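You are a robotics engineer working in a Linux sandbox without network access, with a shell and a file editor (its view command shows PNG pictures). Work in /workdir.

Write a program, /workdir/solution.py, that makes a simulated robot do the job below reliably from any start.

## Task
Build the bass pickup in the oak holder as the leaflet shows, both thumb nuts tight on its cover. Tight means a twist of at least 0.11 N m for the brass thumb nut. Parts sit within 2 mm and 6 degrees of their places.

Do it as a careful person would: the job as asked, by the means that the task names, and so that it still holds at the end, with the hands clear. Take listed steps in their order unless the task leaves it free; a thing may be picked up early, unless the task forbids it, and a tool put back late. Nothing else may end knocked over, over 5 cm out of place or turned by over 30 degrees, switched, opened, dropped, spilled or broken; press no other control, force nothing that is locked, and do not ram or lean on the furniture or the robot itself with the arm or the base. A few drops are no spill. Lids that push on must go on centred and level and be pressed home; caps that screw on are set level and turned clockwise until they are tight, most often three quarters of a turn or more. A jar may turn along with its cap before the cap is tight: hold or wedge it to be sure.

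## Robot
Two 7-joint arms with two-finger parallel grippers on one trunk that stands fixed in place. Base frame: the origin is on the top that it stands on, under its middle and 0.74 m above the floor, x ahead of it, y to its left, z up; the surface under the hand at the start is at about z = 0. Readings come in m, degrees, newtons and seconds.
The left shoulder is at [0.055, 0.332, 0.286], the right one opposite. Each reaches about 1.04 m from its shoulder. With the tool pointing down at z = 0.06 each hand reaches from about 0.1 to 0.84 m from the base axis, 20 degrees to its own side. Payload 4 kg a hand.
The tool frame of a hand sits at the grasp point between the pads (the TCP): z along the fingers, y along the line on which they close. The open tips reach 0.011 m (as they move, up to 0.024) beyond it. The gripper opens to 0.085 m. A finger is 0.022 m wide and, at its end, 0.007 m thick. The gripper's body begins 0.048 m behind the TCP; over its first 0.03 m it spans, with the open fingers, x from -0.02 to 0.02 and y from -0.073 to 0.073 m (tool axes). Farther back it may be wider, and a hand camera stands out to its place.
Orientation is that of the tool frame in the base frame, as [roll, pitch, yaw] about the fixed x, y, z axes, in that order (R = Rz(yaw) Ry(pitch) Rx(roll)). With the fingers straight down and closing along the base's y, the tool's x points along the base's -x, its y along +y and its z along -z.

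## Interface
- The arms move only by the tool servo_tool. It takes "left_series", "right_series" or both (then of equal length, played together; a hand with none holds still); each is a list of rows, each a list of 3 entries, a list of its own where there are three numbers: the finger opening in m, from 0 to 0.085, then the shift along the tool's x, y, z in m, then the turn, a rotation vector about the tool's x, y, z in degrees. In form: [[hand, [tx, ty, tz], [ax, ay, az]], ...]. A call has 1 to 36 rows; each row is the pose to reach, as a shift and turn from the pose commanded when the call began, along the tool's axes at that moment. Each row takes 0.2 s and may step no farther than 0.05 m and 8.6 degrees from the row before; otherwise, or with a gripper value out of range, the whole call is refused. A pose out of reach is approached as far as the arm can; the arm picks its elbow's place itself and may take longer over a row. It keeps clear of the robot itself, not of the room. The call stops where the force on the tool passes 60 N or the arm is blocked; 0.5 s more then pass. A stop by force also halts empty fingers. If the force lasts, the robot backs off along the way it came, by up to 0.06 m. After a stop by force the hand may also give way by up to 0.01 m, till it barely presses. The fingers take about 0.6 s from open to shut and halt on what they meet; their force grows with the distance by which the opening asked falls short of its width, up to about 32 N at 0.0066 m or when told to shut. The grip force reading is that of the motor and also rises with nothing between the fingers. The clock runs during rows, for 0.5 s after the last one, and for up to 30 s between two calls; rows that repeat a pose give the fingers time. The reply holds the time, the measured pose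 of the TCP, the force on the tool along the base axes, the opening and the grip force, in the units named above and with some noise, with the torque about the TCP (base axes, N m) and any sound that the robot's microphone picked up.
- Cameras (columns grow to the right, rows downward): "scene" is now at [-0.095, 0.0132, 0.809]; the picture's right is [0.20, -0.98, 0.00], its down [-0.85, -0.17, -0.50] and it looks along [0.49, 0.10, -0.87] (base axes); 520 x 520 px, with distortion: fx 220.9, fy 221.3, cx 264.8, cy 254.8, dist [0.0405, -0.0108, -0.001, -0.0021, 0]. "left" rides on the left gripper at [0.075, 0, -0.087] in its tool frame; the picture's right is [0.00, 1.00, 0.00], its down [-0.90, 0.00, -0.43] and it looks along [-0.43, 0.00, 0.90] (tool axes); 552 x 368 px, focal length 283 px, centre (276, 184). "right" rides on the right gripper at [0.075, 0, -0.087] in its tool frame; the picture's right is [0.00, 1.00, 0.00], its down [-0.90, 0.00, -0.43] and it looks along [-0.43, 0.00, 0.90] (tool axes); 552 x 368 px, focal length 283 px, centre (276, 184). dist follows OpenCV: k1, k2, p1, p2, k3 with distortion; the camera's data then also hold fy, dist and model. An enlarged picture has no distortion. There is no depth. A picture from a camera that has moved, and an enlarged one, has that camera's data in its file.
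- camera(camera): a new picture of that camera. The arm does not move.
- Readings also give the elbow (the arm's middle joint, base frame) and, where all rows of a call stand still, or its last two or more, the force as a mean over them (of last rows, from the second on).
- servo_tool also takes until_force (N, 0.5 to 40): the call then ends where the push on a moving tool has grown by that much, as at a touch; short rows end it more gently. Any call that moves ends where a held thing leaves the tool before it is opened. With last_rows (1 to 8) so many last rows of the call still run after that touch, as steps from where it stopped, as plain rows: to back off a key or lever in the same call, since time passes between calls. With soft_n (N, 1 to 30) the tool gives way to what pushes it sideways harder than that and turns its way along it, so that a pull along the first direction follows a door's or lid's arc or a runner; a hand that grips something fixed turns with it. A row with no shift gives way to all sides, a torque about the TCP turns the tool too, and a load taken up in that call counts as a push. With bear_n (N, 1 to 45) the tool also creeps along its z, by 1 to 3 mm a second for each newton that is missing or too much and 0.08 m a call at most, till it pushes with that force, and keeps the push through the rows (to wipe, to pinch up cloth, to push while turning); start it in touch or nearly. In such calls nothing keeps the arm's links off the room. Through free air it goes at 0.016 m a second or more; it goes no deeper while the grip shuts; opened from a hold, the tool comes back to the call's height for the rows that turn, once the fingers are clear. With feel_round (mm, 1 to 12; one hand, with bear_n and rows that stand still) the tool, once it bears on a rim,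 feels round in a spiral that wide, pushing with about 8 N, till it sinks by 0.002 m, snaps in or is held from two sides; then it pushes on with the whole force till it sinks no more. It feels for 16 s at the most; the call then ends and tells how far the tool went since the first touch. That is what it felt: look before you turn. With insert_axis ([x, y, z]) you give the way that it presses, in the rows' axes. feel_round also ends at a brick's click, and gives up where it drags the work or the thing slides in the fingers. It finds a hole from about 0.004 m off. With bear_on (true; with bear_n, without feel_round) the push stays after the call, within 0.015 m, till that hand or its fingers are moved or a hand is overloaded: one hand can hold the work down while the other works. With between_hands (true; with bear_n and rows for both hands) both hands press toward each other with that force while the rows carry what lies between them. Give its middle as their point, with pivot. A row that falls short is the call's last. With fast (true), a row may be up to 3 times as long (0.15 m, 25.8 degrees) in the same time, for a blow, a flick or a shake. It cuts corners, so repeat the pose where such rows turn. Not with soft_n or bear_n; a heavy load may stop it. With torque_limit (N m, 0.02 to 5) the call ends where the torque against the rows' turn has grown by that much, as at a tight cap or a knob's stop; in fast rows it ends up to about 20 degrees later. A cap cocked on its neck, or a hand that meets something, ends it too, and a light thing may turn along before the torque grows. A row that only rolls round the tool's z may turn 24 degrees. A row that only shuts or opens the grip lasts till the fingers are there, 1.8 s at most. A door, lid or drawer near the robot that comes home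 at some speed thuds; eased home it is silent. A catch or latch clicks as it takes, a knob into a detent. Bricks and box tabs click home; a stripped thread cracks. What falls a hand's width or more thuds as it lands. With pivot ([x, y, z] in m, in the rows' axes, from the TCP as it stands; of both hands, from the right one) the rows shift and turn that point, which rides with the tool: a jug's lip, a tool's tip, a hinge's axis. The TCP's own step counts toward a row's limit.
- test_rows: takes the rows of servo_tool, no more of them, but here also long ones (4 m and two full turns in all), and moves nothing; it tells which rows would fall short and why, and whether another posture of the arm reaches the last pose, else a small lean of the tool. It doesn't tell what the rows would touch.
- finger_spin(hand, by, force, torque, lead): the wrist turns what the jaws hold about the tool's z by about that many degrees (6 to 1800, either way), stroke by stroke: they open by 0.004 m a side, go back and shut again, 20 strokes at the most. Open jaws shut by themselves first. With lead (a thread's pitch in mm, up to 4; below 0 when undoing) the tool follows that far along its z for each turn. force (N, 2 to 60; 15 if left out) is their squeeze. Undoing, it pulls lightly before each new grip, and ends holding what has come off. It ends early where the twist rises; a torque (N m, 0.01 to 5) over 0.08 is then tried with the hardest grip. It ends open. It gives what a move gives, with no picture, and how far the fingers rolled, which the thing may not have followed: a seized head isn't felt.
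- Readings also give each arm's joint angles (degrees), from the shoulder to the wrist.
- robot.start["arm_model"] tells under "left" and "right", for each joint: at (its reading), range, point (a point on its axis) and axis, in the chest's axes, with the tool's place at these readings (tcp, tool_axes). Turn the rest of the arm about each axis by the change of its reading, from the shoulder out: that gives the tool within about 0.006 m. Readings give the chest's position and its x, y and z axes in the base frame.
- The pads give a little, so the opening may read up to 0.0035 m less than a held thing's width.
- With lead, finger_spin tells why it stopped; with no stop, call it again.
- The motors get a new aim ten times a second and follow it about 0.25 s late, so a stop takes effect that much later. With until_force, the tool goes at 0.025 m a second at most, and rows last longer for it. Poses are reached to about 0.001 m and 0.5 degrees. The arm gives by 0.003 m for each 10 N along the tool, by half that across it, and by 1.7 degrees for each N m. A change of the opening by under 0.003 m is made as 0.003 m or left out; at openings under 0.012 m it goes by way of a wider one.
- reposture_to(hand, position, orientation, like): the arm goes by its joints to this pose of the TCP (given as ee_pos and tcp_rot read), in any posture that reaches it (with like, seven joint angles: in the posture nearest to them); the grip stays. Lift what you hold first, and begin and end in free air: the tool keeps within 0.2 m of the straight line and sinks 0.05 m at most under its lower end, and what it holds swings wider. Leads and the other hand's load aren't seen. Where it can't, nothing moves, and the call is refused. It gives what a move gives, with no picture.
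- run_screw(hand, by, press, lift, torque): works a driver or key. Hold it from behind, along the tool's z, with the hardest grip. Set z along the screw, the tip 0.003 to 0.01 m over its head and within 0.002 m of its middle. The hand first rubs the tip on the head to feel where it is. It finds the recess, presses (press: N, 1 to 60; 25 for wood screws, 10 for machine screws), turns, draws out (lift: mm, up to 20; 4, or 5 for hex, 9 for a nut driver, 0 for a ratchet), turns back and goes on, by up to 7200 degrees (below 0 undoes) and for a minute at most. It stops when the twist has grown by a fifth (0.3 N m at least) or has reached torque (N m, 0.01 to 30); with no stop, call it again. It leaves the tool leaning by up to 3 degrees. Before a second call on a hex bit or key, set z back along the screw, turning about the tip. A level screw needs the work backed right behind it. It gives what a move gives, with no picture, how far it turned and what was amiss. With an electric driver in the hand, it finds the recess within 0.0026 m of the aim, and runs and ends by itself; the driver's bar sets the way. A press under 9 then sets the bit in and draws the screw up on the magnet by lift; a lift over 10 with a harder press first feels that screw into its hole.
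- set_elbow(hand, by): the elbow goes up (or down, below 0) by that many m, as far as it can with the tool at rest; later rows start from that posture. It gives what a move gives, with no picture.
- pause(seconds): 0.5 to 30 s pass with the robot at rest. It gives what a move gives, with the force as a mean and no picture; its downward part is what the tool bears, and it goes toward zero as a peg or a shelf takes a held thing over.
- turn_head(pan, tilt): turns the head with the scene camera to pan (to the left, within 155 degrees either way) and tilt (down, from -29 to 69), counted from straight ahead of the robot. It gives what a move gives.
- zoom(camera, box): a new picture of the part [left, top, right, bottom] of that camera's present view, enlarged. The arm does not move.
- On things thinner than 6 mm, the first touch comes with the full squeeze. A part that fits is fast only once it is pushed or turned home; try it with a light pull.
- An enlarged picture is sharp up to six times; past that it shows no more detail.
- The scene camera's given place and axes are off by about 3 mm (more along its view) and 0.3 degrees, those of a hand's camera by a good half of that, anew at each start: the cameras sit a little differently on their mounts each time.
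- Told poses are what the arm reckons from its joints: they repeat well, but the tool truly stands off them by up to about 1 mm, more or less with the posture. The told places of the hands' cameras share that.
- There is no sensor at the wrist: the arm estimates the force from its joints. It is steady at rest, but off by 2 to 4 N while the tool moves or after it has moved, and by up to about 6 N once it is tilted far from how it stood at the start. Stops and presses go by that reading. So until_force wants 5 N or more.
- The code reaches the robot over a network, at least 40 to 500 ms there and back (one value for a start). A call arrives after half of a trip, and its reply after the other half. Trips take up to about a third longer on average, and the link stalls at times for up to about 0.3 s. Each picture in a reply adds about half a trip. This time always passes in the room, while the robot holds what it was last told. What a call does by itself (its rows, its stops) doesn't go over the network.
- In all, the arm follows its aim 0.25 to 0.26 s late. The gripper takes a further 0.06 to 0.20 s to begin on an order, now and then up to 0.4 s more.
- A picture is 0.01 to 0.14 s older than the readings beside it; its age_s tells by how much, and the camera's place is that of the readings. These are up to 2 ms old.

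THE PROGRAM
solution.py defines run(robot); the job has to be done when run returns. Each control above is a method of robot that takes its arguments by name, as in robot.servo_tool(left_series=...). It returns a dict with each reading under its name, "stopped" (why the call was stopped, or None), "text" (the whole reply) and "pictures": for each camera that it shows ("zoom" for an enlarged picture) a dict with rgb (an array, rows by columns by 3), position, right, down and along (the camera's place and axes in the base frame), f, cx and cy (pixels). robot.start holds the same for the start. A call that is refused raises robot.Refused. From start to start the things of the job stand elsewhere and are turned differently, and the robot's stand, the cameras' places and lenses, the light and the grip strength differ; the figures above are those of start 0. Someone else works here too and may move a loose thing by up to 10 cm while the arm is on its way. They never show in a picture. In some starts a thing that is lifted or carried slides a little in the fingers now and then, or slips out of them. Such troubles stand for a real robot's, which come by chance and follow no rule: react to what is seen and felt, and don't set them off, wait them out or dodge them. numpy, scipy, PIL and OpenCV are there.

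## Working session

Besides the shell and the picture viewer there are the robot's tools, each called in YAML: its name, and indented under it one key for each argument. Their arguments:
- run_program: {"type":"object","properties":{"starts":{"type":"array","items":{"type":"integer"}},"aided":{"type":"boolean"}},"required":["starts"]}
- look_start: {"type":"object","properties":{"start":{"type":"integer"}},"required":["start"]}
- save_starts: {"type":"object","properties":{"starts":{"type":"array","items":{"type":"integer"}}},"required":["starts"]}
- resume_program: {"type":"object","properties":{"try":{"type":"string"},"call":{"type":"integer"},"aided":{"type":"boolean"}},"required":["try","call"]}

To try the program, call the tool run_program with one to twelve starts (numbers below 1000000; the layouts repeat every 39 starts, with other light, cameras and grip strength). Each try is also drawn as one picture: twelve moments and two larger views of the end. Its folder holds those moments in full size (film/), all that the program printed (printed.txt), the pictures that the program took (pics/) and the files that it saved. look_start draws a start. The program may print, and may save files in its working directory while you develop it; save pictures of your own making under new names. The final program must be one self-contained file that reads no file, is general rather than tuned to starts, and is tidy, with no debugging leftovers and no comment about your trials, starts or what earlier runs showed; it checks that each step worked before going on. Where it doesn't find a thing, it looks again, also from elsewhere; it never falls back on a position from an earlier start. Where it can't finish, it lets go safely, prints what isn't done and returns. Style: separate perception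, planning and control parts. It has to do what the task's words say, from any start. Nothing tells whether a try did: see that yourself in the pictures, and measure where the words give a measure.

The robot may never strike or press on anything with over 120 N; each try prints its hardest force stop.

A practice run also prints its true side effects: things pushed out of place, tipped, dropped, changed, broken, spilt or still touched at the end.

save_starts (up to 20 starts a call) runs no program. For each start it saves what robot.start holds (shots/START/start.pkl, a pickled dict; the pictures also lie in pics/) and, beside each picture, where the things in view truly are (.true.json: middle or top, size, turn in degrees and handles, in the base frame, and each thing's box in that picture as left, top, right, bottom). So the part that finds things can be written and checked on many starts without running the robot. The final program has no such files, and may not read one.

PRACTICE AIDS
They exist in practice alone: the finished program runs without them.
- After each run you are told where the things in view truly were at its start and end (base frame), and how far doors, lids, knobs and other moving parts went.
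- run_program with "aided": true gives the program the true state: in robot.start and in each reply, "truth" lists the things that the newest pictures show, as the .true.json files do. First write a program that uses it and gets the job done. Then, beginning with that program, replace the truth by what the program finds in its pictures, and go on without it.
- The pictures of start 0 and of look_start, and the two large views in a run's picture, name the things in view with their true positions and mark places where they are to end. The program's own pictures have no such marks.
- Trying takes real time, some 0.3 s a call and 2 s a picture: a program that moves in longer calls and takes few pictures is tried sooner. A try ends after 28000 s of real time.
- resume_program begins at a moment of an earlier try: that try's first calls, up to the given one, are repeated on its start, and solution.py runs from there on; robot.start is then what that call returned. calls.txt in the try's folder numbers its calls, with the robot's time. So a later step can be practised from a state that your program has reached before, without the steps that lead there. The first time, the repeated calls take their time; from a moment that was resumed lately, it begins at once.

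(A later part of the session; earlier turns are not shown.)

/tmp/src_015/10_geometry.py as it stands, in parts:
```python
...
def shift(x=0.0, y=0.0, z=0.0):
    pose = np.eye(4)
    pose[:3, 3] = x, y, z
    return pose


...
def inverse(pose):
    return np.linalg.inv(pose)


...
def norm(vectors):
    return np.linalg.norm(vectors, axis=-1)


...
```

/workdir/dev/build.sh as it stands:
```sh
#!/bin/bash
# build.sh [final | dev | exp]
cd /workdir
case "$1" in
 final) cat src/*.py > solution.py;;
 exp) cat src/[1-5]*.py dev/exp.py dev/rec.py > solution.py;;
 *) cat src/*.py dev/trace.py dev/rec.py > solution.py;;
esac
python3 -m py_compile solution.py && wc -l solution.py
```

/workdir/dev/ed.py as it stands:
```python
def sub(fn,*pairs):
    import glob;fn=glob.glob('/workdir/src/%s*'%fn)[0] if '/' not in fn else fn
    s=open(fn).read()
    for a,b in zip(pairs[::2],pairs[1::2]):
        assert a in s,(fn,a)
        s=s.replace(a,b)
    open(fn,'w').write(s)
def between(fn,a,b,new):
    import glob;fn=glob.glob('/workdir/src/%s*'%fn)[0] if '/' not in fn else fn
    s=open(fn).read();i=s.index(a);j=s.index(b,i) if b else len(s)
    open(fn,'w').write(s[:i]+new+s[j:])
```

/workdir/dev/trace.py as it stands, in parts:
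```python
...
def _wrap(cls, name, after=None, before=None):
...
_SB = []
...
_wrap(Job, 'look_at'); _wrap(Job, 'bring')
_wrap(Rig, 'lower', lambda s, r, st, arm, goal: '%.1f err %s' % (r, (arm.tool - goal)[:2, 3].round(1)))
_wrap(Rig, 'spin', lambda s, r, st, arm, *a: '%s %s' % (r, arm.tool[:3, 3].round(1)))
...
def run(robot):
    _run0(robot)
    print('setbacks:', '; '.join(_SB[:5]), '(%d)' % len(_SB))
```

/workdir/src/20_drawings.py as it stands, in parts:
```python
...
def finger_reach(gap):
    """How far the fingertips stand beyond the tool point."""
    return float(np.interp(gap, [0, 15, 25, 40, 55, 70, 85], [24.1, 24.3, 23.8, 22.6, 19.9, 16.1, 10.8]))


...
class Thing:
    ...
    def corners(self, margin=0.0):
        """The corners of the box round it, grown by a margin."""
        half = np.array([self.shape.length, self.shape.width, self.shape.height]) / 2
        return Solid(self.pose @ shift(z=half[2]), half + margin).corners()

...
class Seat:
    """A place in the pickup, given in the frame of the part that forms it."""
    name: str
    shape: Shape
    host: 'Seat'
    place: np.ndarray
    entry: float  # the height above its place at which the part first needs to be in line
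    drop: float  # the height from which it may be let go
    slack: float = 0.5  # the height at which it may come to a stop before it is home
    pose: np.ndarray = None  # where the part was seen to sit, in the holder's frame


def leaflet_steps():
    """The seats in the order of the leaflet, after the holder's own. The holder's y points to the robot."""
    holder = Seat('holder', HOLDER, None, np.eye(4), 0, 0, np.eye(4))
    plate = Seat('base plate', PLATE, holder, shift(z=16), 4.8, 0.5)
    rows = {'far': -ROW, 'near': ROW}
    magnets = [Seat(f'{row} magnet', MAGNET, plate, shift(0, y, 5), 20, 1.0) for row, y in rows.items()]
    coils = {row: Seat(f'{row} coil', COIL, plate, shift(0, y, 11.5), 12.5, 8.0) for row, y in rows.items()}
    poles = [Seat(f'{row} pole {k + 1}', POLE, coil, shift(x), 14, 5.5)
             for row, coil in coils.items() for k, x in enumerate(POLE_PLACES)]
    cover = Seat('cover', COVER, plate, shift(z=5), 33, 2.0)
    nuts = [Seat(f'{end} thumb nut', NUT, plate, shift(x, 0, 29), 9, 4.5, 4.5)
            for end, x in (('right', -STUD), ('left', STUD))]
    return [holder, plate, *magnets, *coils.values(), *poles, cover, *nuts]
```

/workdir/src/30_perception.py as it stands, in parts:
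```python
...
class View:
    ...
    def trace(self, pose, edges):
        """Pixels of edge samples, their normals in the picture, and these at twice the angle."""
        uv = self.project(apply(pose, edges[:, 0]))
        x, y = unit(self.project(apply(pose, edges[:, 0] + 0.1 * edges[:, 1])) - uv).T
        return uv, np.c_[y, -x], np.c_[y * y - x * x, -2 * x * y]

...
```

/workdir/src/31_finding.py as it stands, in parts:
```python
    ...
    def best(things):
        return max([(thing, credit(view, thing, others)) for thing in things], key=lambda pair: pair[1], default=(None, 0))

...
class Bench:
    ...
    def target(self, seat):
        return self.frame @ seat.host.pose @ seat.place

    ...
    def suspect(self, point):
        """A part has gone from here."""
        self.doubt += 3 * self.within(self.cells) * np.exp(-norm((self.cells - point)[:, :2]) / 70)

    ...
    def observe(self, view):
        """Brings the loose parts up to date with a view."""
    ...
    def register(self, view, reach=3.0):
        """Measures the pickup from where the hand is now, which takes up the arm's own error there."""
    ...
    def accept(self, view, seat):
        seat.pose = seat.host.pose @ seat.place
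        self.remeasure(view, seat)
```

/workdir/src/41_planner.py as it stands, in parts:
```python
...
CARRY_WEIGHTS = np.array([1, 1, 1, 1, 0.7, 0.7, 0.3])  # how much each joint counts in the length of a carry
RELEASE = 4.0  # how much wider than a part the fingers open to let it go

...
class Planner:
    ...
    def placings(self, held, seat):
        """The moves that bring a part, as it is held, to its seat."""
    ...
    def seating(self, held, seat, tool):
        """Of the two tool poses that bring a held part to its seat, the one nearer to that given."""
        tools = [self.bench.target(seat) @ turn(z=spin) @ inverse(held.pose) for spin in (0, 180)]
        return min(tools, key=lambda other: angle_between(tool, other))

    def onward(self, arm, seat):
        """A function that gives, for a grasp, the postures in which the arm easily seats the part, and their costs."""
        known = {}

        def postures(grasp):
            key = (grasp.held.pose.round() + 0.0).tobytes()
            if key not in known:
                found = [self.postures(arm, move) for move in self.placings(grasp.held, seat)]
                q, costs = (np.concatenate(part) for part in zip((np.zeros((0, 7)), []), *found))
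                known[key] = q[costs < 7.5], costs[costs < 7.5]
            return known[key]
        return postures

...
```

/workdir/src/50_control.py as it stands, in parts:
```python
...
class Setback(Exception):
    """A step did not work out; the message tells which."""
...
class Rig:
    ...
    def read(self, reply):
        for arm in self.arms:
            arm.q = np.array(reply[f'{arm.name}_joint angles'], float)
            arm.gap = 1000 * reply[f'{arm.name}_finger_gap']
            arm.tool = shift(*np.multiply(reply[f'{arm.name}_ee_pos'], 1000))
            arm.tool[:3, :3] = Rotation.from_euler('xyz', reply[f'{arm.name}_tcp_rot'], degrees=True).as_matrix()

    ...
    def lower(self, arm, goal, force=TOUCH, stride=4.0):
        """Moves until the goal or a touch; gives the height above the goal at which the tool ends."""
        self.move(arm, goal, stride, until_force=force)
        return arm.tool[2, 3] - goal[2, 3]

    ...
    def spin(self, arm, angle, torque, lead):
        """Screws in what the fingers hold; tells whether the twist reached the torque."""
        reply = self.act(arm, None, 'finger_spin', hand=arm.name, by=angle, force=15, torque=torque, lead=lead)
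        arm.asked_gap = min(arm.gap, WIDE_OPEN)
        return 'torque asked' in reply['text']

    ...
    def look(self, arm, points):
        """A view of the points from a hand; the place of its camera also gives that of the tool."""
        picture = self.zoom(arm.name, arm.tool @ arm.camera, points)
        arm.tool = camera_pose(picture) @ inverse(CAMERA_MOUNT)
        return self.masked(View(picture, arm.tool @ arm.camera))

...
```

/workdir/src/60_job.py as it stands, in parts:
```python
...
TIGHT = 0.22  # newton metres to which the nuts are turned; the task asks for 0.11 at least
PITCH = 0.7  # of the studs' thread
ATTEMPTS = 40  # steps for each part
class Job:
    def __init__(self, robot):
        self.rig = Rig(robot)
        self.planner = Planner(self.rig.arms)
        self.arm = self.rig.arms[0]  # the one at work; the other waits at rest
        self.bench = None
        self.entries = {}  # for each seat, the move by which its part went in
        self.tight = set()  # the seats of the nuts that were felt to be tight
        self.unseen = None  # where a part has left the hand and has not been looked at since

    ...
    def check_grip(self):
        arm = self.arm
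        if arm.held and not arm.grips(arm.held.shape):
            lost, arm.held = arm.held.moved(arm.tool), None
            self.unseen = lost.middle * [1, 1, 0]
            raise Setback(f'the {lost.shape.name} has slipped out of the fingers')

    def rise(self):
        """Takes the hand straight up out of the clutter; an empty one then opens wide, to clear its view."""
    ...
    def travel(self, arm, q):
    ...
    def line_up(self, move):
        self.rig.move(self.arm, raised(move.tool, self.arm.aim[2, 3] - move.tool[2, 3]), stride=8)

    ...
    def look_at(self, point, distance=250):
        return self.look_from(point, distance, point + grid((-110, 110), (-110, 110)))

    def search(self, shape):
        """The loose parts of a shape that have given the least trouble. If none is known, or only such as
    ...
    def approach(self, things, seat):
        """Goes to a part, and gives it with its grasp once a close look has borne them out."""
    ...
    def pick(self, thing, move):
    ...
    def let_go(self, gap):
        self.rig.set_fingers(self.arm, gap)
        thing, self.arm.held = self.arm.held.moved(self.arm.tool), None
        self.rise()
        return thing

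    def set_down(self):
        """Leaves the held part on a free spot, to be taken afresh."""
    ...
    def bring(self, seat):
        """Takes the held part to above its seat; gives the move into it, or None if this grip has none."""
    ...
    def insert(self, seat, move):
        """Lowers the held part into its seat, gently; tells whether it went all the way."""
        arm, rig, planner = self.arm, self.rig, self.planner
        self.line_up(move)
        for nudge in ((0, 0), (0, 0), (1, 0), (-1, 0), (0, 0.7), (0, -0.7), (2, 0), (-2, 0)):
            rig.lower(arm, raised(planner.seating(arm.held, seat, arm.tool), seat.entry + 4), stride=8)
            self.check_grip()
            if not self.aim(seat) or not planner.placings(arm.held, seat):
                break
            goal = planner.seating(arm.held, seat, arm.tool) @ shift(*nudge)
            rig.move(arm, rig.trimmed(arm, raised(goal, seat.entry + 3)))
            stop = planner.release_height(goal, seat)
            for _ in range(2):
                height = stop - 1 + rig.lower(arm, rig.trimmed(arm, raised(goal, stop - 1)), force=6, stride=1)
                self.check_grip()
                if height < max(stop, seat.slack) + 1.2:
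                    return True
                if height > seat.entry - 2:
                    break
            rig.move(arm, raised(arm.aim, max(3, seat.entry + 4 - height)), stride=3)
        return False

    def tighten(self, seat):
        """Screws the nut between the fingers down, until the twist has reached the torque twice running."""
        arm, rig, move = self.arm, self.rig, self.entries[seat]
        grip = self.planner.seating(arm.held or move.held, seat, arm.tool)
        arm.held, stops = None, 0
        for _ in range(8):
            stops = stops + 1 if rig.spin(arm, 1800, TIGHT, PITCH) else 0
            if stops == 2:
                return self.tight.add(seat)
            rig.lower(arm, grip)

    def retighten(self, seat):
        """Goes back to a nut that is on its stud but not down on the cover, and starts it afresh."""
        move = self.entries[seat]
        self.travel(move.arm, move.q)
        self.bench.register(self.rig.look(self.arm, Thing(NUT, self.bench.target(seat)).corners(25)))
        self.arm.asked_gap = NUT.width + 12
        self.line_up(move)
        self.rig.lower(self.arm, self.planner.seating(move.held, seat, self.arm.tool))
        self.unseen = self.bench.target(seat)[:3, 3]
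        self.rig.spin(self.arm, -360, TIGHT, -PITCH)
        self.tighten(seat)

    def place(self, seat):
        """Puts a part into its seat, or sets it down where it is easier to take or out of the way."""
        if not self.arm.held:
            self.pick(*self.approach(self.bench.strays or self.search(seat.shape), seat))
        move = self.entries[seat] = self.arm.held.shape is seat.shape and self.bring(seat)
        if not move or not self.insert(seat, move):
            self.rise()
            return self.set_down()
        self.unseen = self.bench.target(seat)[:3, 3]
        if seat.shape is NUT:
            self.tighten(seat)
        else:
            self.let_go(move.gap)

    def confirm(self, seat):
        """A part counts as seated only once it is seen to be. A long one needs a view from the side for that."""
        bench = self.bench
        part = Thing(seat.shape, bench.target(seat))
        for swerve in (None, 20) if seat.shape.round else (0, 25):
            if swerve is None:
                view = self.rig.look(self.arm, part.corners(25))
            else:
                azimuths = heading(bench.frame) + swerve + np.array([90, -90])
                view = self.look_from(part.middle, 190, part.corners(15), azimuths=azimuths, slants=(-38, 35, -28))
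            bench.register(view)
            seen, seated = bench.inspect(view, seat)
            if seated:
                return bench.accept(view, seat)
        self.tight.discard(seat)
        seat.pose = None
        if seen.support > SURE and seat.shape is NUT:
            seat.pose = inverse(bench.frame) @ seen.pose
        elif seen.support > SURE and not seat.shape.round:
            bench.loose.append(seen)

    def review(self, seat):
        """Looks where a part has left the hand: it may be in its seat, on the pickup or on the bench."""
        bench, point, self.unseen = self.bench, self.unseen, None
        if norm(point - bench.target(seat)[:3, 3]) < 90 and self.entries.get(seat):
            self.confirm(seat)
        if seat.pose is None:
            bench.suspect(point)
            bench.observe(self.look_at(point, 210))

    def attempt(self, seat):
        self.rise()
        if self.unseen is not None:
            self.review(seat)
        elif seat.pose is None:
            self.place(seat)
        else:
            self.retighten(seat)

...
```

```bash
cd /workdir; export OMP_NUM_THREADS=1 OPENBLAS_NUM_THREADS=1; python3 - <<'E'
exec(open('/workdir/dev/ed.py').read())
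sub('60',"        self.entries = {}  # for each seat, the move by which its part went in\n","",
"if height < max(stop, seat.slack) + 1.2:","if height < stop + seat.slack:")
between('60','    def tighten','    def confirm','''    def tighten(self, seat):
        """Screws down the nut between the fingers, until the twist has reached the torque twice running."""
        arm, rig = self.arm, self.rig
        grip = self.planner.seating(NUT_GRIP, seat, arm.tool)
        arm.held, stops = None, 0
        for _ in range(8):
            stops = stops + 1 if rig.spin(arm, 1800, TIGHT, PITCH) else 0
            if stops == 2:
                return self.tight.add(seat)
            rig.lower(arm, grip)

    def retighten(self, seat):
        """Goes back to a nut that is on its stud but not tight on the cover, and starts it afresh."""
        move = self.planner.revisiting(seat, self.arms)
        if not move:
            raise Setback(f'the {seat.name} cannot be got at')
        self.travel(move.arm, move.q)
        self.bench.register(self.rig.look(self.arm, Thing(NUT, self.bench.target(seat)).corners(25)))
        self.arm.asked_gap = move.gap
        self.line_up(move)
        self.rig.lower(self.arm, self.planner.seating(NUT_GRIP, seat, self.arm.tool))
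        self.unseen = self.bench.target(seat)[:3, 3]
        self.rig.spin(self.arm, -360, TIGHT, -PITCH)
        self.tighten(seat)

    def place(self, seat):
        """Puts a part into its seat, or sets it down where it is easier to take or out of the way."""
        if not self.arm.held:
            self.pick(*self.approach(self.bench.strays or self.search(seat.shape), seat))
        move = self.bring(seat)
        if not move:
            return self.set_down()
        self.unseen = self.bench.target(seat)[:3, 3]
        if not self.insert(seat, move):
            self.rise()
            self.set_down()
        elif seat.shape is NUT:
            self.tighten(seat)
        else:
            self.let_go(move.gap)

''')
between('60','        self.tight.discard(seat)','    def attempt','''        seat.pose = None
        if seat.shape is NUT and seen.support > SURE:
            self.tight.discard(seat)
            seat.pose = inverse(bench.frame) @ seen.pose
        elif seat in self.tight:
            bench.accept(view, seat)
        elif seen.support > SURE and not seat.shape.round:
            bench.loose.append(seen)

    def review(self, seat):
        """Looks where a part has left the hand: it may be in its seat, on the pickup or on the bench."""
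        bench, point = self.bench, self.unseen
        if norm(point - bench.target(seat)[:3, 3]) < 90:
            self.confirm(seat)
        self.unseen = None
        if seat.pose is None:
            bench.suspect(point)
            bench.observe(self.look_at(point, 210))

''')
sub('60',"        if self.unseen is not None:\n            self.review(seat)","        if self.unseen is not None and not self.arm.held:\n            self.review(seat)",
"            self.unseen = lost.middle * [1, 1, 0]","            self.unseen = lost.middle * [1, 1, 0] + [0, 0, 20]")
sub('41',"RELEASE = 4.0 ","NUT_GRIP = Thing(NUT, shift(z=finger_reach(NUT.width) + GRIP_HEIGHT[NUT]) @ DOWN)\nRELEASE = 4.0 ",
"    def onward(self, arm, seat):",'''    def revisiting(self, seat, arms):
        """A move that brings open fingers round the nut at a seat."""
        moves = [replace(move, gap=NUT.width + 12, held=None, laden=False) for move in self.placings(NUT_GRIP, seat)]
        return next(filter(None, (self.best(arm, moves) for arm in arms)), None)

    def onward(self, arm, seat):''')
between('20',"    slack: float = 0.5","    pose: np.ndarray = None","    slack: float  # how far short of home it may seem to be when it comes to a stop\n")
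sub('20',"np.eye(4), 0, 0, np.eye(4))","np.eye(4), 0, 0, 0, np.eye(4))","4.8, 0.5)","4.8, 0.5, 2.6)","20, 1.0)","20, 1.0, 1.8)","12.5, 8.0)","12.5, 8.0, 3.0)","14, 5.5)","14, 5.5, 1.5)","33, 2.0)","33, 2.0, 2.5)","9, 4.5, 4.5)","9, 4.5, 6.0)")
sub('/workdir/dev/trace.py',"_wrap(Rig, 'lower', lambda s, r, st, arm, goal: '%.1f err %s' % (r, (arm.tool - goal)[:2, 3].round(1)))","_wrap(Rig, 'lower', lambda s, r, st, arm, goal: '%.1f err %s z %.1f' % (r, (arm.tool - goal)[:2, 3].round(1), arm.tool[2, 3]))\n_wrap(Job, 'insert', lambda s, r, st, seat, m: '%s %s' % (seat.name, r))",
"    print('setbacks:', '; '.join(_SB[:5]), '(%d)' % len(_SB))","    print('setbacks:', '; '.join(_SB[:4]).replace('the ', ''), '(%d)' % len(_SB))")
E
sed -i 's/^PITCH = 0.7 /PITCH = 0.7 /' src/60_job.py; dev/build.sh dev; python3 -m pyflakes solution.py 2>/dev/null | head; (timeout 560 python3 dev/evalfind.py 4 )
```

```text
1971 solution.py
views 85 cpu 1.72 max 5.64
base plate | scene 2/2 s0.58/0.58 fp0(0.00) | far 0/2 s0.00/0.00 fp0(0.00) | near 0/0 s0.00/0.00 fp0(0.00)
magnet     | scene 5/5 s0.77/0.81 fp1(0.56) | far 3/3 s0.61/0.67 fp0(0.00) | near 4/4 s0.61/0.68 fp0(0.00)
coil       | scene 18/18 s0.65/0.71 fp0(0.00) | far 9/9 s0.64/0.68 fp0(0.00) | near 0/0 s0.00/0.00 fp0(0.00)
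pole       | scene 87/87 s0.67/0.81 fp28(1.12) | far 46/47 s0.58/0.69 fp4(0.70) | near 30/30 s0.52/0.72 fp2(0.50)
cover      | scene 0/0 s0.00/0.00 fp0(0.00) | far 2/2 s0.64/0.71 fp0(0.00) | near 0/0 s0.00/0.00 fp0(0.00)
thumb nut  | scene 3/3 s0.68/0.68 fp5(0.67) | far 3/3 s0.64/0.70 fp4(0.73) | near 6/6 s0.64/0.66 fp0(0.00)
```

run_program:
  starts: [1,2,3,6,8,9,10,11,12,13,14,15]
  aided: true

```text
start 1: the program ran to its end; ended at 1452 s after 729 calls; force stops 0; side effects: none; picture: runs/017_start1/film.png
truly, at the start (base frame, m): pickup base plate middle [0.118, -0.078, 0.019], turned 90.0 degrees; bar magnet middle [0.474, -0.067, 0.003], turned -96.0 degrees; wound coil middle [0.444, 0.084, 0.007], turned 32.0 degrees; bar magnet middle [0.532, -0.18, 0.003], turned -107.0 degrees; wound coil middle [0.415, 0.235, 0.007], turned -102.0 degrees; steel pole middle [0.462, 0.247, 0.01], turned 123.0 degrees; steel pole middle [0.263, 0.081, 0.01], turned 129.0 degrees; steel pole middle [0.503, 0.331, 0.01], turned 3.0 degrees; steel pole middle [0.258, 0.135, 0.01], turned 126.0 degrees; steel pole middle [0.346, 0.302, 0.01], turned 114.0 degrees; steel pole middle [0.291, -0.031, 0.01], turned -112.0 degrees; steel pole middle [0.179, 0.046, 0.01], turned -135.0 degrees; steel pole middle [0.353, 0.238, 0.01], turned 151.0 degrees; pickup cover middle [0.298, -0.138, 0.012], turned -112.0 degrees; brass thumb nut middle [0.19, 0.387, 0.006], turned 122.0 degrees; brass thumb nut middle [0.336, -0.246, 0.006], turned 12.0 degrees
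truly, at the end (base frame, m): pickup base plate middle [0.334, 0.077, 0.035], turned 90.0 degrees; bar magnet middle [0.322, 0.076, 0.024], turned -90.0 degrees; wound coil middle [0.346, 0.076, 0.035], turned 91.0 degrees; wound coil middle [0.322, 0.077, 0.035], turned -90.0 degrees; steel pole middle [0.154, 0.258, 0.01], turned -73.0 degrees; steel pole middle [0.322, 0.041, 0.037], turned 100.0 degrees; steel pole middle [0.347, 0.04, 0.037], turned -153.0 degrees; steel pole middle [0.322, 0.077, 0.037], turned -10.0 degrees; steel pole middle [0.346, 0.058, 0.037], turned 122.0 degrees; steel pole middle [0.322, 0.059, 0.037], turned 80.0 degrees; steel pole middle [0.346, 0.076, 0.037], turned -100.0 degrees; steel pole middle [0.346, 0.094, 0.037], turned -101.0 degrees; steel pole middle [0.346, 0.112, 0.037], turned 134.0 degrees; pickup cover middle [0.298, -0.138, 0.012], turned -112.0 degrees; brass thumb nut middle [0.19, 0.387, 0.006], turned 122.0 degrees
Giving up: the near pole 5 could not be put in: it does not sit right.
Not done: near pole 5, cover, right thumb nut, left thumb nut.
setbacks: 70 pole has gone from its place (1)
real time 890 cpu 123

start 2: the program ran to its end; ended at 628 s after 307 calls; force stops 0; side effects: none; picture: runs/017_start2/film.png
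truly, at the start (base frame, m): pickup base plate middle [0.436, -0.105, 0.019], turned 111.0 degrees; bar magnet middle [0.448, 0.124, 0.003], turned 164.0 degrees; wound coil middle [0.426, 0.051, 0.007], turned 156.0 degrees; bar magnet middle [0.48, -0.255, 0.003], turned 18.0 degrees; wound coil middle [0.48, 0.373, 0.007], turned -138.0 degrees; steel pole middle [0.423, 0.253, 0.01], turned -176.0 degrees; steel pole middle [0.336, 0.315, 0.01], turned 94.0 degrees; steel pole middle [0.19, 0.232, 0.01], turned -170.0 degrees; steel pole middle [0.381, 0.188, 0.01], turned 85.0 degrees; steel pole middle [0.246, 0.101, 0.01], turned -161.0 degrees; steel pole middle [0.451, 0.142, 0.005], turned 162.0 degrees; steel pole middle [0.249, 0.07, 0.01], turned -102.0 degrees; steel pole middle [0.368, 0.327, 0.01], turned 39.0 degrees; steel pole middle [0.337, 0.219, 0.01], turned -156.0 degrees; pickup cover middle [0.245, -0.157, 0.012], turned -102.0 degrees; brass thumb nut middle [0.21, 0.128, 0.006], turned 141.0 degrees
truly, at the end (base frame, m): pickup base plate middle [0.334, 0.078, 0.035], turned 90.0 degrees; bar magnet middle [0.346, 0.078, 0.024], turned 90.0 degrees; wound coil middle [0.426, 0.051, 0.007], turned 156.0 degrees; bar magnet middle [0.48, -0.255, 0.003], turned 18.0 degrees; wound coil middle [0.48, 0.373, 0.007], turned -138.0 degrees; steel pole middle [0.423, 0.253, 0.01], turned -176.0 degrees; steel pole middle [0.336, 0.315, 0.01], turned 94.0 degrees; steel pole middle [0.19, 0.232, 0.01], turned -170.0 degrees; steel pole middle [0.381, 0.188, 0.01], turned 85.0 degrees; steel pole middle [0.246, 0.101, 0.01], turned -161.0 degrees; steel pole middle [0.451, 0.142, 0.005], turned 162.0 degrees; steel pole middle [0.249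, 0.07, 0.01], turned -102.0 degrees; steel pole middle [0.368, 0.327, 0.01], turned 39.0 degrees; steel pole middle [0.337, 0.219, 0.01], turned -156.0 degrees; pickup cover middle [0.245, -0.157, 0.012], turned -102.0 degrees; brass thumb nut middle [0.21, 0.128, 0.006], turned 141.0 degrees
Giving up: the near magnet could not be put in: the magnet cannot be got at.
Not done: near magnet, far coil, near coil, far pole 1, far pole 2, far pole 3, far pole 4, far pole 5, near pole 1, near pole 2, near pole 3, near pole 4, near pole 5, cover, right thumb nut, left thumb nut.
setbacks: 70 magnet cannot be got at; 71 magnet cannot be got at; 72 magnet has gone from its place; 74 magnet has gone from its place (40)
real time 634 cpu 147

start 3: the program ran to its end; ended at 1563 s after 683 calls; force stops 0; side effects: none; picture: runs/017_start3/film.png
truly, at the start (base frame, m): pickup base plate middle [0.133, 0.059, 0.019], turned -133.0 degrees; bar magnet middle [0.438, 0.047, 0.003], turned 22.0 degrees; wound coil middle [0.388, 0.427, 0.007], turned -87.0 degrees; bar magnet middle [0.429, -0.058, 0.003], turned 37.0 degrees; wound coil middle [0.481, 0.467, 0.007], turned -55.0 degrees; steel pole middle [0.438, 0.198, 0.01], turned 177.0 degrees; steel pole middle [0.369, 0.304, 0.01], turned 143.0 degrees; steel pole middle [0.333, 0.379, 0.01], turned -7.0 degrees; steel pole middle [0.395, 0.118, 0.01], turned -77.0 degrees; steel pole middle [0.325, 0.321, 0.01], turned 144.0 degrees; steel pole middle [0.277, 0.123, 0.01], turned 152.0 degrees; pickup cover middle [0.307, -0.034, 0.012], turned -83.0 degrees; brass thumb nut middle [0.399, 0.255, 0.006], turned -177.0 degrees; pole block middle [0.259, 0.392, 0.006], turned -90.0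 degrees; pickup leaflet middle [0.618, 0.177, 0.133], turned -90.0 degrees; burnt valve middle [0.296, -0.251, 0.063], turned -105.0 degrees
truly, at the end (base frame, m): pickup base plate middle [0.335, 0.178, 0.035], turned -90.0 degrees; wound coil middle [0.347, 0.178, 0.035], turned -90.0 degrees; wound coil middle [0.323, 0.177, 0.035], turned -90.0 degrees; steel pole middle [0.346, 0.16, 0.037], turned 100.0 degrees; steel pole middle [0.175, 0.298, 0.01], turned -53.0 degrees; steel pole middle [0.346, 0.178, 0.037], turned 125.0 degrees; steel pole middle [0.322, 0.142, 0.037], turned -34.0 degrees; steel pole middle [0.347, 0.214, 0.037], turned 115.0 degrees; pickup cover middle [0.307, -0.034, 0.012], turned -83.0 degrees; brass thumb nut middle [0.399, 0.255, 0.006], turned -177.0 degrees
Giving up: the near pole 5 could not be put in: it does not sit right.
Not done: near pole 5, cover, right thumb nut, left thumb nut.
setbacks:  (0)
real time 958 cpu 144

start 6: the program ran to its end; ended at 843 s after 356 calls; force stops 0; side effects: none; picture: runs/017_start6/film.png
truly, at the start (base frame, m): pickup base plate middle [0.185, -0.052, 0.019], turned -115.0 degrees; bar magnet middle [0.442, 0.09, 0.003], turned -30.0 degrees; bar magnet middle [0.446, -0.055, 0.003], turned -85.0 degrees; wound coil middle [0.451, 0.204, 0.007], turned -64.0 degrees; steel pole middle [0.3, 0.274, 0.01], turned 113.0 degrees; steel pole middle [0.359, 0.418, 0.01], turned 6.0 degrees; steel pole middle [0.432, 0.355, 0.01], turned 4.0 degrees; steel pole middle [0.272, 0.155, 0.01], turned -173.0 degrees; steel pole middle [0.447, 0.408, 0.01], turned -86.0 degrees; steel pole middle [0.319, 0.347, 0.01], turned 43.0 degrees; steel pole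 middle [0.394, 0.407, 0.01], turned -26.0 degrees; steel pole middle [0.389, 0.265, 0.01], turned 46.0 degrees; pickup cover middle [0.367, -0.058, 0.012], turned 86.0 degrees; brass thumb nut middle [0.417, 0.321, 0.006], turned 62.0 degrees; brass thumb nut middle [0.176, 0.135, 0.006], turned -60.0 degrees; pole block middle [0.259, 0.392, 0.006], turned -90.0 degrees
truly, at the end (base frame, m): pickup base plate middle [0.335, 0.177, 0.035], turned -90.0 degrees; wound coil middle [0.099, 0.468, 0.007], turned -154.0 degrees; bar magnet middle [0.323, 0.177, 0.024], turned -90.0 degrees; wound coil middle [0.347, 0.177, 0.035], turned -90.0 degrees; steel pole middle [0.176, 0.361, 0.01], turned 126.0 degrees; steel pole middle [0.359, 0.418, 0.01], turned 6.0 degrees; steel pole middle [0.432, 0.355, 0.01], turned 4.0 degrees; steel pole middle [0.447, 0.408, 0.01], turned -86.0 degrees; steel pole middle [0.319, 0.347, 0.01], turned 43.0 degrees; steel pole middle [0.394, 0.407, 0.01], turned -26.0 degrees; steel pole middle [0.389, 0.265, 0.01], turned 46.0 degrees; pickup cover middle [0.367, -0.058, 0.012], turned 86.0 degrees; brass thumb nut middle [0.417, 0.321, 0.006], turned 62.0 degrees; brass thumb nut middle [0.176, 0.135, 0.006], turned -60.0 degrees
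Giving up: the near coil could not be put in: the coil cannot be got at.
Not done: near coil, far pole 1, far pole 2, far pole 3, far pole 4, far pole 5, near pole 1, near pole 2, near pole 3, near pole 4, near pole 5, cover, right thumb nut, left thumb nut.
setbacks: 102 coil cannot be got at; 103 coil cannot be got at; 104 coil cannot be got at; 111 coil cannot be got at (40)
real time 832 cpu 235

start 8: the program ran to its end; ended at 1188 s after 446 calls; force stops 0; side effects: none; picture: runs/017_start8/film.png
truly, at the start (base frame, m): pickup base plate middle [0.248, 0.319, 0.019], turned 113.0 degrees; bar magnet middle [0.247, 0.459, 0.003], turned -65.0 degrees; wound coil middle [0.24, 0.574, 0.007], turned 15.0 degrees; bar magnet middle [0.485, 0.211, 0.003], turned 47.0 degrees; wound coil middle [0.064, 0.634, 0.007], turned 111.0 degrees; steel pole middle [0.401, 0.555, 0.01], turned -152.0 degrees; steel pole middle [0.141, 0.528, 0.01], turned -55.0 degrees; steel pole middle [0.464, 0.509, 0.01], turned -69.0 degrees; steel pole middle [0.369, 0.726, 0.01], turned 2.0 degrees; steel pole middle [0.407, 0.353, 0.01], turned -170.0 degrees; steel pole middle [0.495, 0.543, 0.01], turned 59.0 degrees; steel pole middle [0.116, 0.715, 0.01], turned -95.0 degrees; steel pole middle [0.474, 0.589, 0.01], turned 44.0 degrees; steel pole middle [0.163, 0.766, 0.01], turned -135.0 degrees; steel pole middle [0.148, 0.559, 0.01], turned 80.0 degrees; pickup cover middle [0.462, 0.4, 0.012], turned -86.0 degrees
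truly, at the end (base frame, m): pickup base plate middle [0.334, 0.477, 0.035], turned -90.0 degrees; bar magnet middle [0.322, 0.477, 0.024], turned -90.0 degrees; wound coil middle [0.322, 0.477, 0.035], turned -89.0 degrees; wound coil middle [0.346, 0.477, 0.035], turned 91.0 degrees; steel pole middle [0.347, 0.441, 0.037], turned -77.0 degrees; steel pole middle [0.322, 0.512, 0.037], turned -32.0 degrees; steel pole middle [0.347, 0.459, 0.037], turned -79.0 degrees; steel pole middle [0.346, 0.513, 0.037], turned -56.0 degrees; steel pole middle [0.346, 0.477, 0.037], turned -143.0 degrees; steel pole middle [0.322, 0.495, 0.037], turned 124.0 degrees; steel pole middle [0.323, 0.44, 0.037], turned -144.0 degrees; steel pole middle [0.346, 0.495, 0.037], turned 12.0 degrees; steel pole middle [0.323, 0.458, 0.037], turned 92.0 degrees; steel pole middle [0.322, 0.477, 0.037], turned 35.0 degrees; pickup cover middle [0.335, 0.476, 0.033], turned -90.0 degrees; brass thumb nut middle [0.334, 0.541, 0.051], turned -48.0 degrees
The pickup is built and both thumb nuts are tight.
setbacks: 336 fingers did not get hold of pole (1)
real time 961 cpu 96

start 9: the program ran to its end; ended at 1584 s after 730 calls; force stops 0; side effects: none; picture: runs/017_start9/film.png
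truly, at the start (base frame, m): pickup base plate middle [0.178, -0.206, 0.019], turned 7.0 degrees; bar magnet middle [0.433, 0.016, 0.003], turned 114.0 degrees; wound coil middle [0.405, 0.268, 0.007], turned -86.0 degrees; bar magnet middle [0.435, -0.167, 0.003], turned -99.0 degrees; wound coil middle [0.456, 0.143, 0.007], turned -111.0 degrees; steel pole middle [0.359, 0.361, 0.01], turned -18.0 degrees; steel pole middle [0.43, -0.013, 0.01], turned 58.0 degrees; steel pole middle [0.484, 0.048, 0.01], turned -141.0 degrees; steel pole middle [0.32, 0.23, 0.01], turned -161.0 degrees; pickup cover middle [0.347, -0.176, 0.012], turned 90.0 degrees; brass thumb nut middle [0.409, -0.098, 0.006], turned 155.0 degrees; pickup leaflet middle [0.618, 0.077, 0.133], turned -90.0 degrees; burnt valve middle [0.296, -0.351, 0.063], turned -105.0 degrees; pole block middle [0.259, 0.292, 0.006], turned -90.0 degrees; output valve middle [0.242, -0.351, 0.063], turned -62.0 degrees; burnt valve middle [0.296, -0.415, 0.063], turned -55.0 degrees
truly, at the end (base frame, m): pickup base plate middle [0.335, 0.076, 0.035], turned 90.0 degrees; bar magnet middle [0.347, 0.077, 0.024], turned 90.0 degrees; wound coil middle [0.322, 0.076, 0.035], turned -90.0 degrees; bar magnet middle [0.323, 0.076, 0.024], turned -90.0 degrees; wound coil middle [0.347, 0.076, 0.035], turned -90.0 degrees; steel pole middle [0.347, 0.112, 0.037], turned -56.0 degrees; steel pole middle [0.347, 0.04, 0.037], turned 123.0 degrees; steel pole middle [0.347, 0.076, 0.037], turned -78.0 degrees; steel pole middle [0.034, 0.196, 0.01], turned -173.0 degrees; steel pole middle [0.347, 0.094, 0.037], turned 169.0 degrees; pickup cover middle [0.347, -0.176, 0.012], turned 90.0 degrees;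 brass thumb nut middle [0.409, -0.098, 0.006], turned 155.0 degrees
Giving up: the near pole 4 could not be put in: the pole has gone from its place.
Not done: near pole 4, near pole 5, cover, right thumb nut, left thumb nut.
setbacks: 53 magnet has slipped out of fingers; 296 pole has gone from its place; 317 pole has gone from its place (3)
real time 934 cpu 126

start 10: the program ran to its end; ended at 23 s after 15 calls; force stops 0; side effects: none; picture: runs/017_start10/film.png
truly, at the start (base frame, m): pickup base plate middle [0.215, -0.141, 0.019], turned -83.0 degrees; bar magnet middle [0.315, -0.111, 0.003], turned 66.0 degrees; wound coil middle [0.389, 0.167, 0.007], turned 88.0 degrees; bar magnet middle [0.392, -0.084, 0.003], turned -122.0 degrees; wound coil middle [0.225, 0.066, 0.007], turned 95.0 degrees; steel pole middle [0.157, 0.174, 0.01], turned 7.0 degrees; steel pole middle [0.265, 0.179, 0.01], turned 83.0 degrees; steel pole middle [0.189, 0.311, 0.01], turned 133.0 degrees; steel pole middle [0.514, 0.339, 0.01], turned -77.0 degrees; steel pole middle [0.173, 0.13, 0.01], turned 23.0 degrees; steel pole middle [0.407, 0.349, 0.01], turned 169.0 degrees; steel pole middle [0.474, 0.366, 0.01], turned 95.0 degrees; steel pole middle [0.434, 0.029, 0.01], turned -16.0 degrees; steel pole middle [0.408, 0.247, 0.01], turned -62.0 degrees; pickup cover middle [0.466, 0.131, 0.012], turned -86.0 degrees; brass thumb nut middle [0.27, 0.101, 0.006], turned 109.0 degrees
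truly, at the end (base frame, m): pickup base plate middle [0.215, -0.141, 0.019], turned -83.0 degrees; bar magnet middle [0.315, -0.111, 0.003], turned 66.0 degrees; wound coil middle [0.389, 0.167, 0.007], turned 88.0 degrees; bar magnet middle [0.392, -0.084, 0.003], turned -122.0 degrees; wound coil middle [0.225, 0.066, 0.007], turned 95.0 degrees; steel pole middle [0.157, 0.174, 0.01], turned 7.0 degrees; steel pole middle [0.265, 0.179, 0.01], turned 83.0 degrees; steel pole middle [0.189, 0.311, 0.01], turned 133.0 degrees; steel pole middle [0.514, 0.339, 0.01], turned -77.0 degrees; steel pole middle [0.173, 0.13, 0.01], turned 23.0 degrees; steel pole middle [0.407, 0.349, 0.01], turned 169.0 degrees; steel pole middle [0.474, 0.366, 0.01], turned 95.0 degrees; steel pole middle [0.434, 0.029, 0.01], turned -16.0 degrees; steel pole middle [0.408, 0.247, 0.01], turned -62.0 degrees; pickup cover middle [0.466, 0.131, 0.012], turned -86.0 degrees; brass thumb nut middle [0.27, 0.101, 0.006], turned 109.0 degrees
Giving up: the holder is not to be seen.
Not done: base plate, far magnet, near magnet, far coil, near coil, far pole 1, far pole 2, far pole 3, far pole 4, far pole 5, near pole 1, near pole 2, near pole 3, near pole 4, near pole 5, cover, right thumb nut, left thumb nut.
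setbacks:  (0)
real time 23 cpu 3

start 11: the program ran to its end; ended at 26 s after 14 calls; force stops 0; side effects: none; picture: runs/017_start11/film.png
truly, at the start (base frame, m): pickup base plate middle [0.19, 0.003, 0.019], turned -97.0 degrees; bar magnet middle [0.317, -0.057, 0.003], turned -110.0 degrees; bar magnet middle [0.416, 0.061, 0.003], turned 126.0 degrees; wound coil middle [0.483, 0.558, 0.007], turned -44.0 degrees; steel pole middle [0.261, 0.321, 0.01], turned -119.0 degrees; steel pole middle [0.437, 0.407, 0.01], turned -42.0 degrees; steel pole middle [0.379, 0.439, 0.01], turned -164.0 degrees; steel pole middle [0.319, 0.438, 0.01], turned -81.0 degrees; steel pole middle [0.399, 0.408, 0.01], turned 150.0 degrees; steel pole middle [0.265, 0.601, 0.01], turned 152.0 degrees; pickup cover middle [0.447, 0.229, 0.012], turned 115.0 degrees; brass thumb nut middle [0.253, 0.156, 0.006], turned -123.0 degrees; brass thumb nut middle [0.341, 0.024, 0.006], turned -156.0 degrees; burnt valve middle [0.296, -0.151, 0.063], turned -105.0 degrees; output valve middle [0.242, -0.151, 0.063], turned -62.0 degrees; pole block middle [0.259, 0.492, 0.006], turned -90.0 degrees
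truly, at the end (base frame, m): pickup base plate middle [0.19, 0.003, 0.019], turned -97.0 degrees; bar magnet middle [0.317, -0.057, 0.003], turned -110.0 degrees; bar magnet middle [0.416, 0.061, 0.003], turned 126.0 degrees; wound coil middle [0.483, 0.558, 0.007], turned -44.0 degrees; steel pole middle [0.261, 0.321, 0.01], turned -119.0 degrees; steel pole middle [0.437, 0.407, 0.01], turned -42.0 degrees; steel pole middle [0.379, 0.439, 0.01], turned -164.0 degrees; steel pole middle [0.319, 0.438, 0.01], turned -81.0 degrees; steel pole middle [0.399, 0.408, 0.01], turned 150.0 degrees; steel pole middle [0.265, 0.601, 0.01], turned 152.0 degrees; pickup cover middle [0.447, 0.229, 0.012], turned 115.0 degrees; brass thumb nut middle [0.253, 0.156, 0.006], turned -123.0 degrees
Giving up: the holder is not to be seen.
Not done: base plate, far magnet, near magnet, far coil, near coil, far pole 1, far pole 2, far pole 3, far pole 4, far pole 5, near pole 1, near pole 2, near pole 3, near pole 4, near pole 5, cover, right thumb nut, left thumb nut.
setbacks:  (0)
real time 25 cpu 3

start 12: the program ran to its end; ended at 854 s after 346 calls; force stops 0; side effects: none; picture: runs/017_start12/film.png
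truly, at the start (base frame, m): pickup base plate middle [0.161, 0.113, 0.019], turned 88.0 degrees; bar magnet middle [0.475, 0.368, 0.003], turned 82.0 degrees; wound coil middle [0.061, 0.478, 0.007], turned -85.0 degrees; bar magnet middle [0.404, 0.116, 0.003], turned 69.0 degrees; wound coil middle [0.402, 0.448, 0.007], turned -89.0 degrees; steel pole middle [0.323, 0.504, 0.01], turned -146.0 degrees; steel pole middle [0.451, 0.291, 0.01], turned 150.0 degrees; steel pole middle [0.223, 0.34, 0.01], turned 136.0 degrees; steel pole middle [0.447, 0.205, 0.01], turned -122.0 degrees; steel pole middle [0.442, 0.57, 0.01], turned -77.0 degrees; steel pole middle [0.252, 0.388, 0.01], turned -67.0 degrees; steel pole middle [0.448, 0.249, 0.01], turned -158.0 degrees; steel pole middle [0.451, 0.342, 0.005], turned 84.0 degrees; pickup cover middle [0.291, 0.031, 0.012], turned 80.0 degrees; brass thumb nut middle [0.269, 0.162, 0.006], turned -161.0 degrees; brass thumb nut middle [0.39, 0.22, 0.006], turned -113.0 degrees
truly, at the end (base frame, m): pickup base plate middle [0.334, 0.278, 0.035], turned 90.0 degrees; bar magnet middle [0.323, 0.278, 0.024], turned 90.0 degrees; wound coil middle [0.061, 0.478, 0.007], turned -85.0 degrees; bar magnet middle [0.347, 0.277, 0.024], turned 90.0 degrees; wound coil middle [0.347, 0.278, 0.035], turned -90.0 degrees; steel pole middle [0.323, 0.504, 0.01], turned -146.0 degrees; steel pole middle [0.451, 0.291, 0.01], turned 150.0 degrees; steel pole middle [0.203, 0.406, 0.01], turned -157.0 degrees; steel pole middle [0.223, 0.34, 0.01], turned 136.0 degrees; steel pole middle [0.447, 0.205, 0.01], turned -122.0 degrees; steel pole middle [0.442, 0.57, 0.01], turned -77.0 degrees; steel pole middle [0.252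, 0.388, 0.01], turned -67.0 degrees; steel pole middle [0.448, 0.249, 0.01], turned -158.0 degrees; steel pole middle [0.144, 0.375, 0.01], turned 140.0 degrees; steel pole middle [0.451, 0.342, 0.005], turned 84.0 degrees; pickup cover middle [0.291, 0.031, 0.012], turned 80.0 degrees
Giving up: the near coil could not be put in: the coil cannot be got at.
Not done: near coil, far pole 1, far pole 2, far pole 3, far pole 4, far pole 5, near pole 1, near pole 2, near pole 3, near pole 4, near pole 5, cover, right thumb nut, left thumb nut.
setbacks: 106 coil has gone from its place; 108 coil cannot be got at; 109 coil cannot be got at; 110 coil cannot be got at (40)
real time 850 cpu 242

start 13: the program ran to its end; ended at 1277 s after 622 calls; force stops 0; side effects: none; picture: runs/017_start13/film.png
truly, at the start (base frame, m): pickup base plate middle [0.41, -0.166, 0.019], turned 84.0 degrees; bar magnet middle [0.439, -0.01, 0.003], turned -121.0 degrees; wound coil middle [0.351, 0.265, 0.007], turned 87.0 degrees; bar magnet middle [0.32, -0.156, 0.003], turned 80.0 degrees; wound coil middle [0.451, 0.33, 0.007], turned 157.0 degrees; steel pole middle [0.381, 0.401, 0.01], turned 15.0 degrees; steel pole middle [0.435, 0.095, 0.01], turned 30.0 degrees; steel pole middle [0.162, 0.338, 0.01], turned -4.0 degrees; steel pole middle [0.422, 0.4, 0.01], turned 56.0 degrees; steel pole middle [0.386, -0.024, 0.01], turned -45.0 degrees; steel pole middle [0.475, 0.132, 0.01], turned -98.0 degrees; steel pole middle [0.198, 0.218, 0.01], turned -85.0 degrees; steel pole middle [0.433, 0.234, 0.01], turned -67.0 degrees; steel pole middle [0.208, 0.165, 0.01], turned 26.0 degrees; pickup cover middle [0.201, -0.182, 0.012], turned 103.0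 degrees; brass thumb nut middle [0.393, 0.245, 0.006], turned 146.0 degrees
truly, at the end (base frame, m): pickup base plate middle [0.334, 0.078, 0.035], turned 90.0 degrees; bar magnet middle [0.347, 0.078, 0.024], turned -90.0 degrees; wound coil middle [0.347, 0.078, 0.035], turned 90.0 degrees; bar magnet middle [0.323, 0.078, 0.024], turned 90.0 degrees; wound coil middle [0.323, 0.077, 0.035], turned 90.0 degrees; steel pole middle [0.013, 0.219, 0.01], turned 60.0 degrees; steel pole middle [0.347, 0.042, 0.037], turned -33.0 degrees; steel pole middle [0.179, 0.284, 0.005], turned 18.0 degrees; steel pole middle [0.261, 0.161, 0.005], turned 141.0 degrees; steel pole middle [0.347, 0.06, 0.037], turned -78.0 degrees; steel pole middle [0.347, 0.078, 0.037], turned -68.0 degrees; steel pole middle [0.322, 0.041, 0.037], turned -76.0 degrees; steel pole middle [0.347, 0.096, 0.037], turned -101.0 degrees; steel pole middle [0.347, 0.114, 0.037], turned 75.0 degrees; pickup cover middle [0.201, -0.182, 0.012], turned 103.0 degrees; brass thumb nut middle [0.393, 0.245, 0.006], turned 146.0 degrees
Giving up: the near pole 3 could not be put in: the pole has slipped out of the fingers.
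Not done: near pole 3, near pole 4, near pole 5, cover, right thumb nut, left thumb nut.
setbacks: 263 pole has gone from its place; 492 pole has gone from its place; 595 pole has slipped out of fingers; 617 right arm was stopped on its way (5)
real time 881 cpu 145

start 14: the program ran to its end; ended at 1303 s after 459 calls; force stops 0; side effects: none; picture: runs/017_start14/film.png
truly, at the start (base frame, m): pickup base plate middle [0.168, -0.116, 0.019], turned -85.0 degrees; bar magnet middle [0.286, -0.105, 0.003], turned -19.0 degrees; wound coil middle [0.439, 0.171, 0.007], turned -91.0 degrees; bar magnet middle [0.384, -0.202, 0.003], turned 30.0 degrees; wound coil middle [0.125, 0.098, 0.007], turned -106.0 degrees; steel pole middle [0.476, 0.211, 0.01], turned -107.0 degrees; steel pole middle [0.402, 0.189, 0.01], turned -31.0 degrees; steel pole middle [0.49, 0.071, 0.01], turned 68.0 degrees; steel pole middle [0.451, 0.345, 0.01], turned 60.0 degrees; pickup cover middle [0.427, -0.051, 0.012], turned 23.0 degrees; brass thumb nut middle [0.404, 0.079, 0.006], turned 128.0 degrees; brass thumb nut middle [0.255, 0.05, 0.006], turned 110.0 degrees; pickup leaflet middle [0.618, 0.077, 0.133], turned -90.0 degrees; pole block middle [0.259, 0.292, 0.006], turned -90.0 degrees; burnt valve middle [0.296, -0.351, 0.063], turned -105.0 degrees; scrap tray middle [0.429, -0.381, 0.015], turned -90.0 degrees
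truly, at the end (base frame, m): pickup base plate middle [0.334, 0.077, 0.035], turned -90.0 degrees; wound coil middle [0.346, 0.077, 0.035], turned -90.0 degrees; wound coil middle [0.322, 0.077, 0.035], turned -90.0 degrees; steel pole middle [0.322, 0.041, 0.037], turned -80.0 degrees; steel pole middle [0.323, 0.113, 0.037], turned 123.0 degrees; steel pole middle [0.323, 0.095, 0.037], turned -45.0 degrees; steel pole middle [0.347, 0.113, 0.037], turned 145.0 degrees; pickup cover middle [0.335, 0.076, 0.033], turned 89.0 degrees; brass thumb nut middle [0.333, 0.013, 0.051], turned 74.0 degrees; brass thumb nut middle [0.334, 0.141, 0.051], turned 73.0 degrees
The pickup is built and both thumb nuts are tight.
setbacks: 264 pole cannot be got at; 358 pole cannot be got at (2)
real time 989 cpu 88

start 15: the program ran to its end; ended at 772 s after 246 calls; force stops 0; side effects: none; picture: runs/017_start15/film.png
truly, at the start (base frame, m): pickup base plate middle [0.279, -0.239, 0.019], turned -4.0 degrees; bar magnet middle [0.488, -0.262, 0.003], turned 171.0 degrees; wound coil middle [0.364, 0.32, 0.007], turned -96.0 degrees; bar magnet middle [0.446, -0.019, 0.003], turned 143.0 degrees; wound coil middle [0.446, 0.27, 0.007], turned 29.0 degrees; steel pole middle [0.223, 0.059, 0.01], turned 164.0 degrees; steel pole middle [0.394, 0.064, 0.01], turned 173.0 degrees; steel pole middle [0.243, 0.014, 0.01], turned 117.0 degrees; steel pole middle [0.457, 0.363, 0.01], turned 103.0 degrees; steel pole middle [0.397, 0.192, 0.01], turned -161.0 degrees; steel pole middle [0.219, 0.404, 0.01], turned -27.0 degrees; steel pole middle [0.48, 0.138, 0.01], turned -147.0 degrees; steel pole middle [0.465, 0.046, 0.01], turned -35.0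 degrees; pickup cover middle [0.326, -0.121, 0.012], turned -167.0 degrees; brass thumb nut middle [0.182, 0.311, 0.006], turned -97.0 degrees; brass thumb nut middle [0.19, 0.104, 0.006], turned -91.0 degrees
truly, at the end (base frame, m): pickup base plate middle [0.279, -0.239, 0.019], turned -4.0 degrees; bar magnet middle [0.488, -0.262, 0.003], turned 171.0 degrees; wound coil middle [0.364, 0.32, 0.007], turned -96.0 degrees; bar magnet middle [0.446, -0.019, 0.003], turned 143.0 degrees; wound coil middle [0.446, 0.27, 0.007], turned 29.0 degrees; steel pole middle [0.223, 0.059, 0.01], turned 164.0 degrees; steel pole middle [0.394, 0.064, 0.01], turned 173.0 degrees; steel pole middle [0.243, 0.014, 0.01], turned 117.0 degrees; steel pole middle [0.457, 0.363, 0.01], turned 103.0 degrees; steel pole middle [0.397, 0.192, 0.01], turned -161.0 degrees; steel pole middle [0.219, 0.404, 0.01], turned -27.0 degrees; steel pole middle [0.48, 0.138, 0.01], turned -147.0 degrees; steel pole middle [0.465, 0.046, 0.01], turned -35.0 degrees; pickup cover middle [0.326, -0.121, 0.012], turned -167.0 degrees; brass thumb nut middle [0.182, 0.311, 0.006], turned -97.0 degrees; brass thumb nut middle [0.19, 0.104, 0.006], turned -91.0 degrees
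Giving up: the base plate could not be put in: the base plate cannot be got at.
Not done: base plate, far magnet, near magnet, far coil, near coil, far pole 1, far pole 2, far pole 3, far pole 4, far pole 5, near pole 1, near pole 2, near pole 3, near pole 4, near pole 5, cover, right thumb nut, left thumb nut.
setbacks: 26 base plate cannot be got at; 27 base plate cannot be got at; 28 base plate cannot be got at; 36 base plate cannot be got at (40)
real time 785 cpu 222
```

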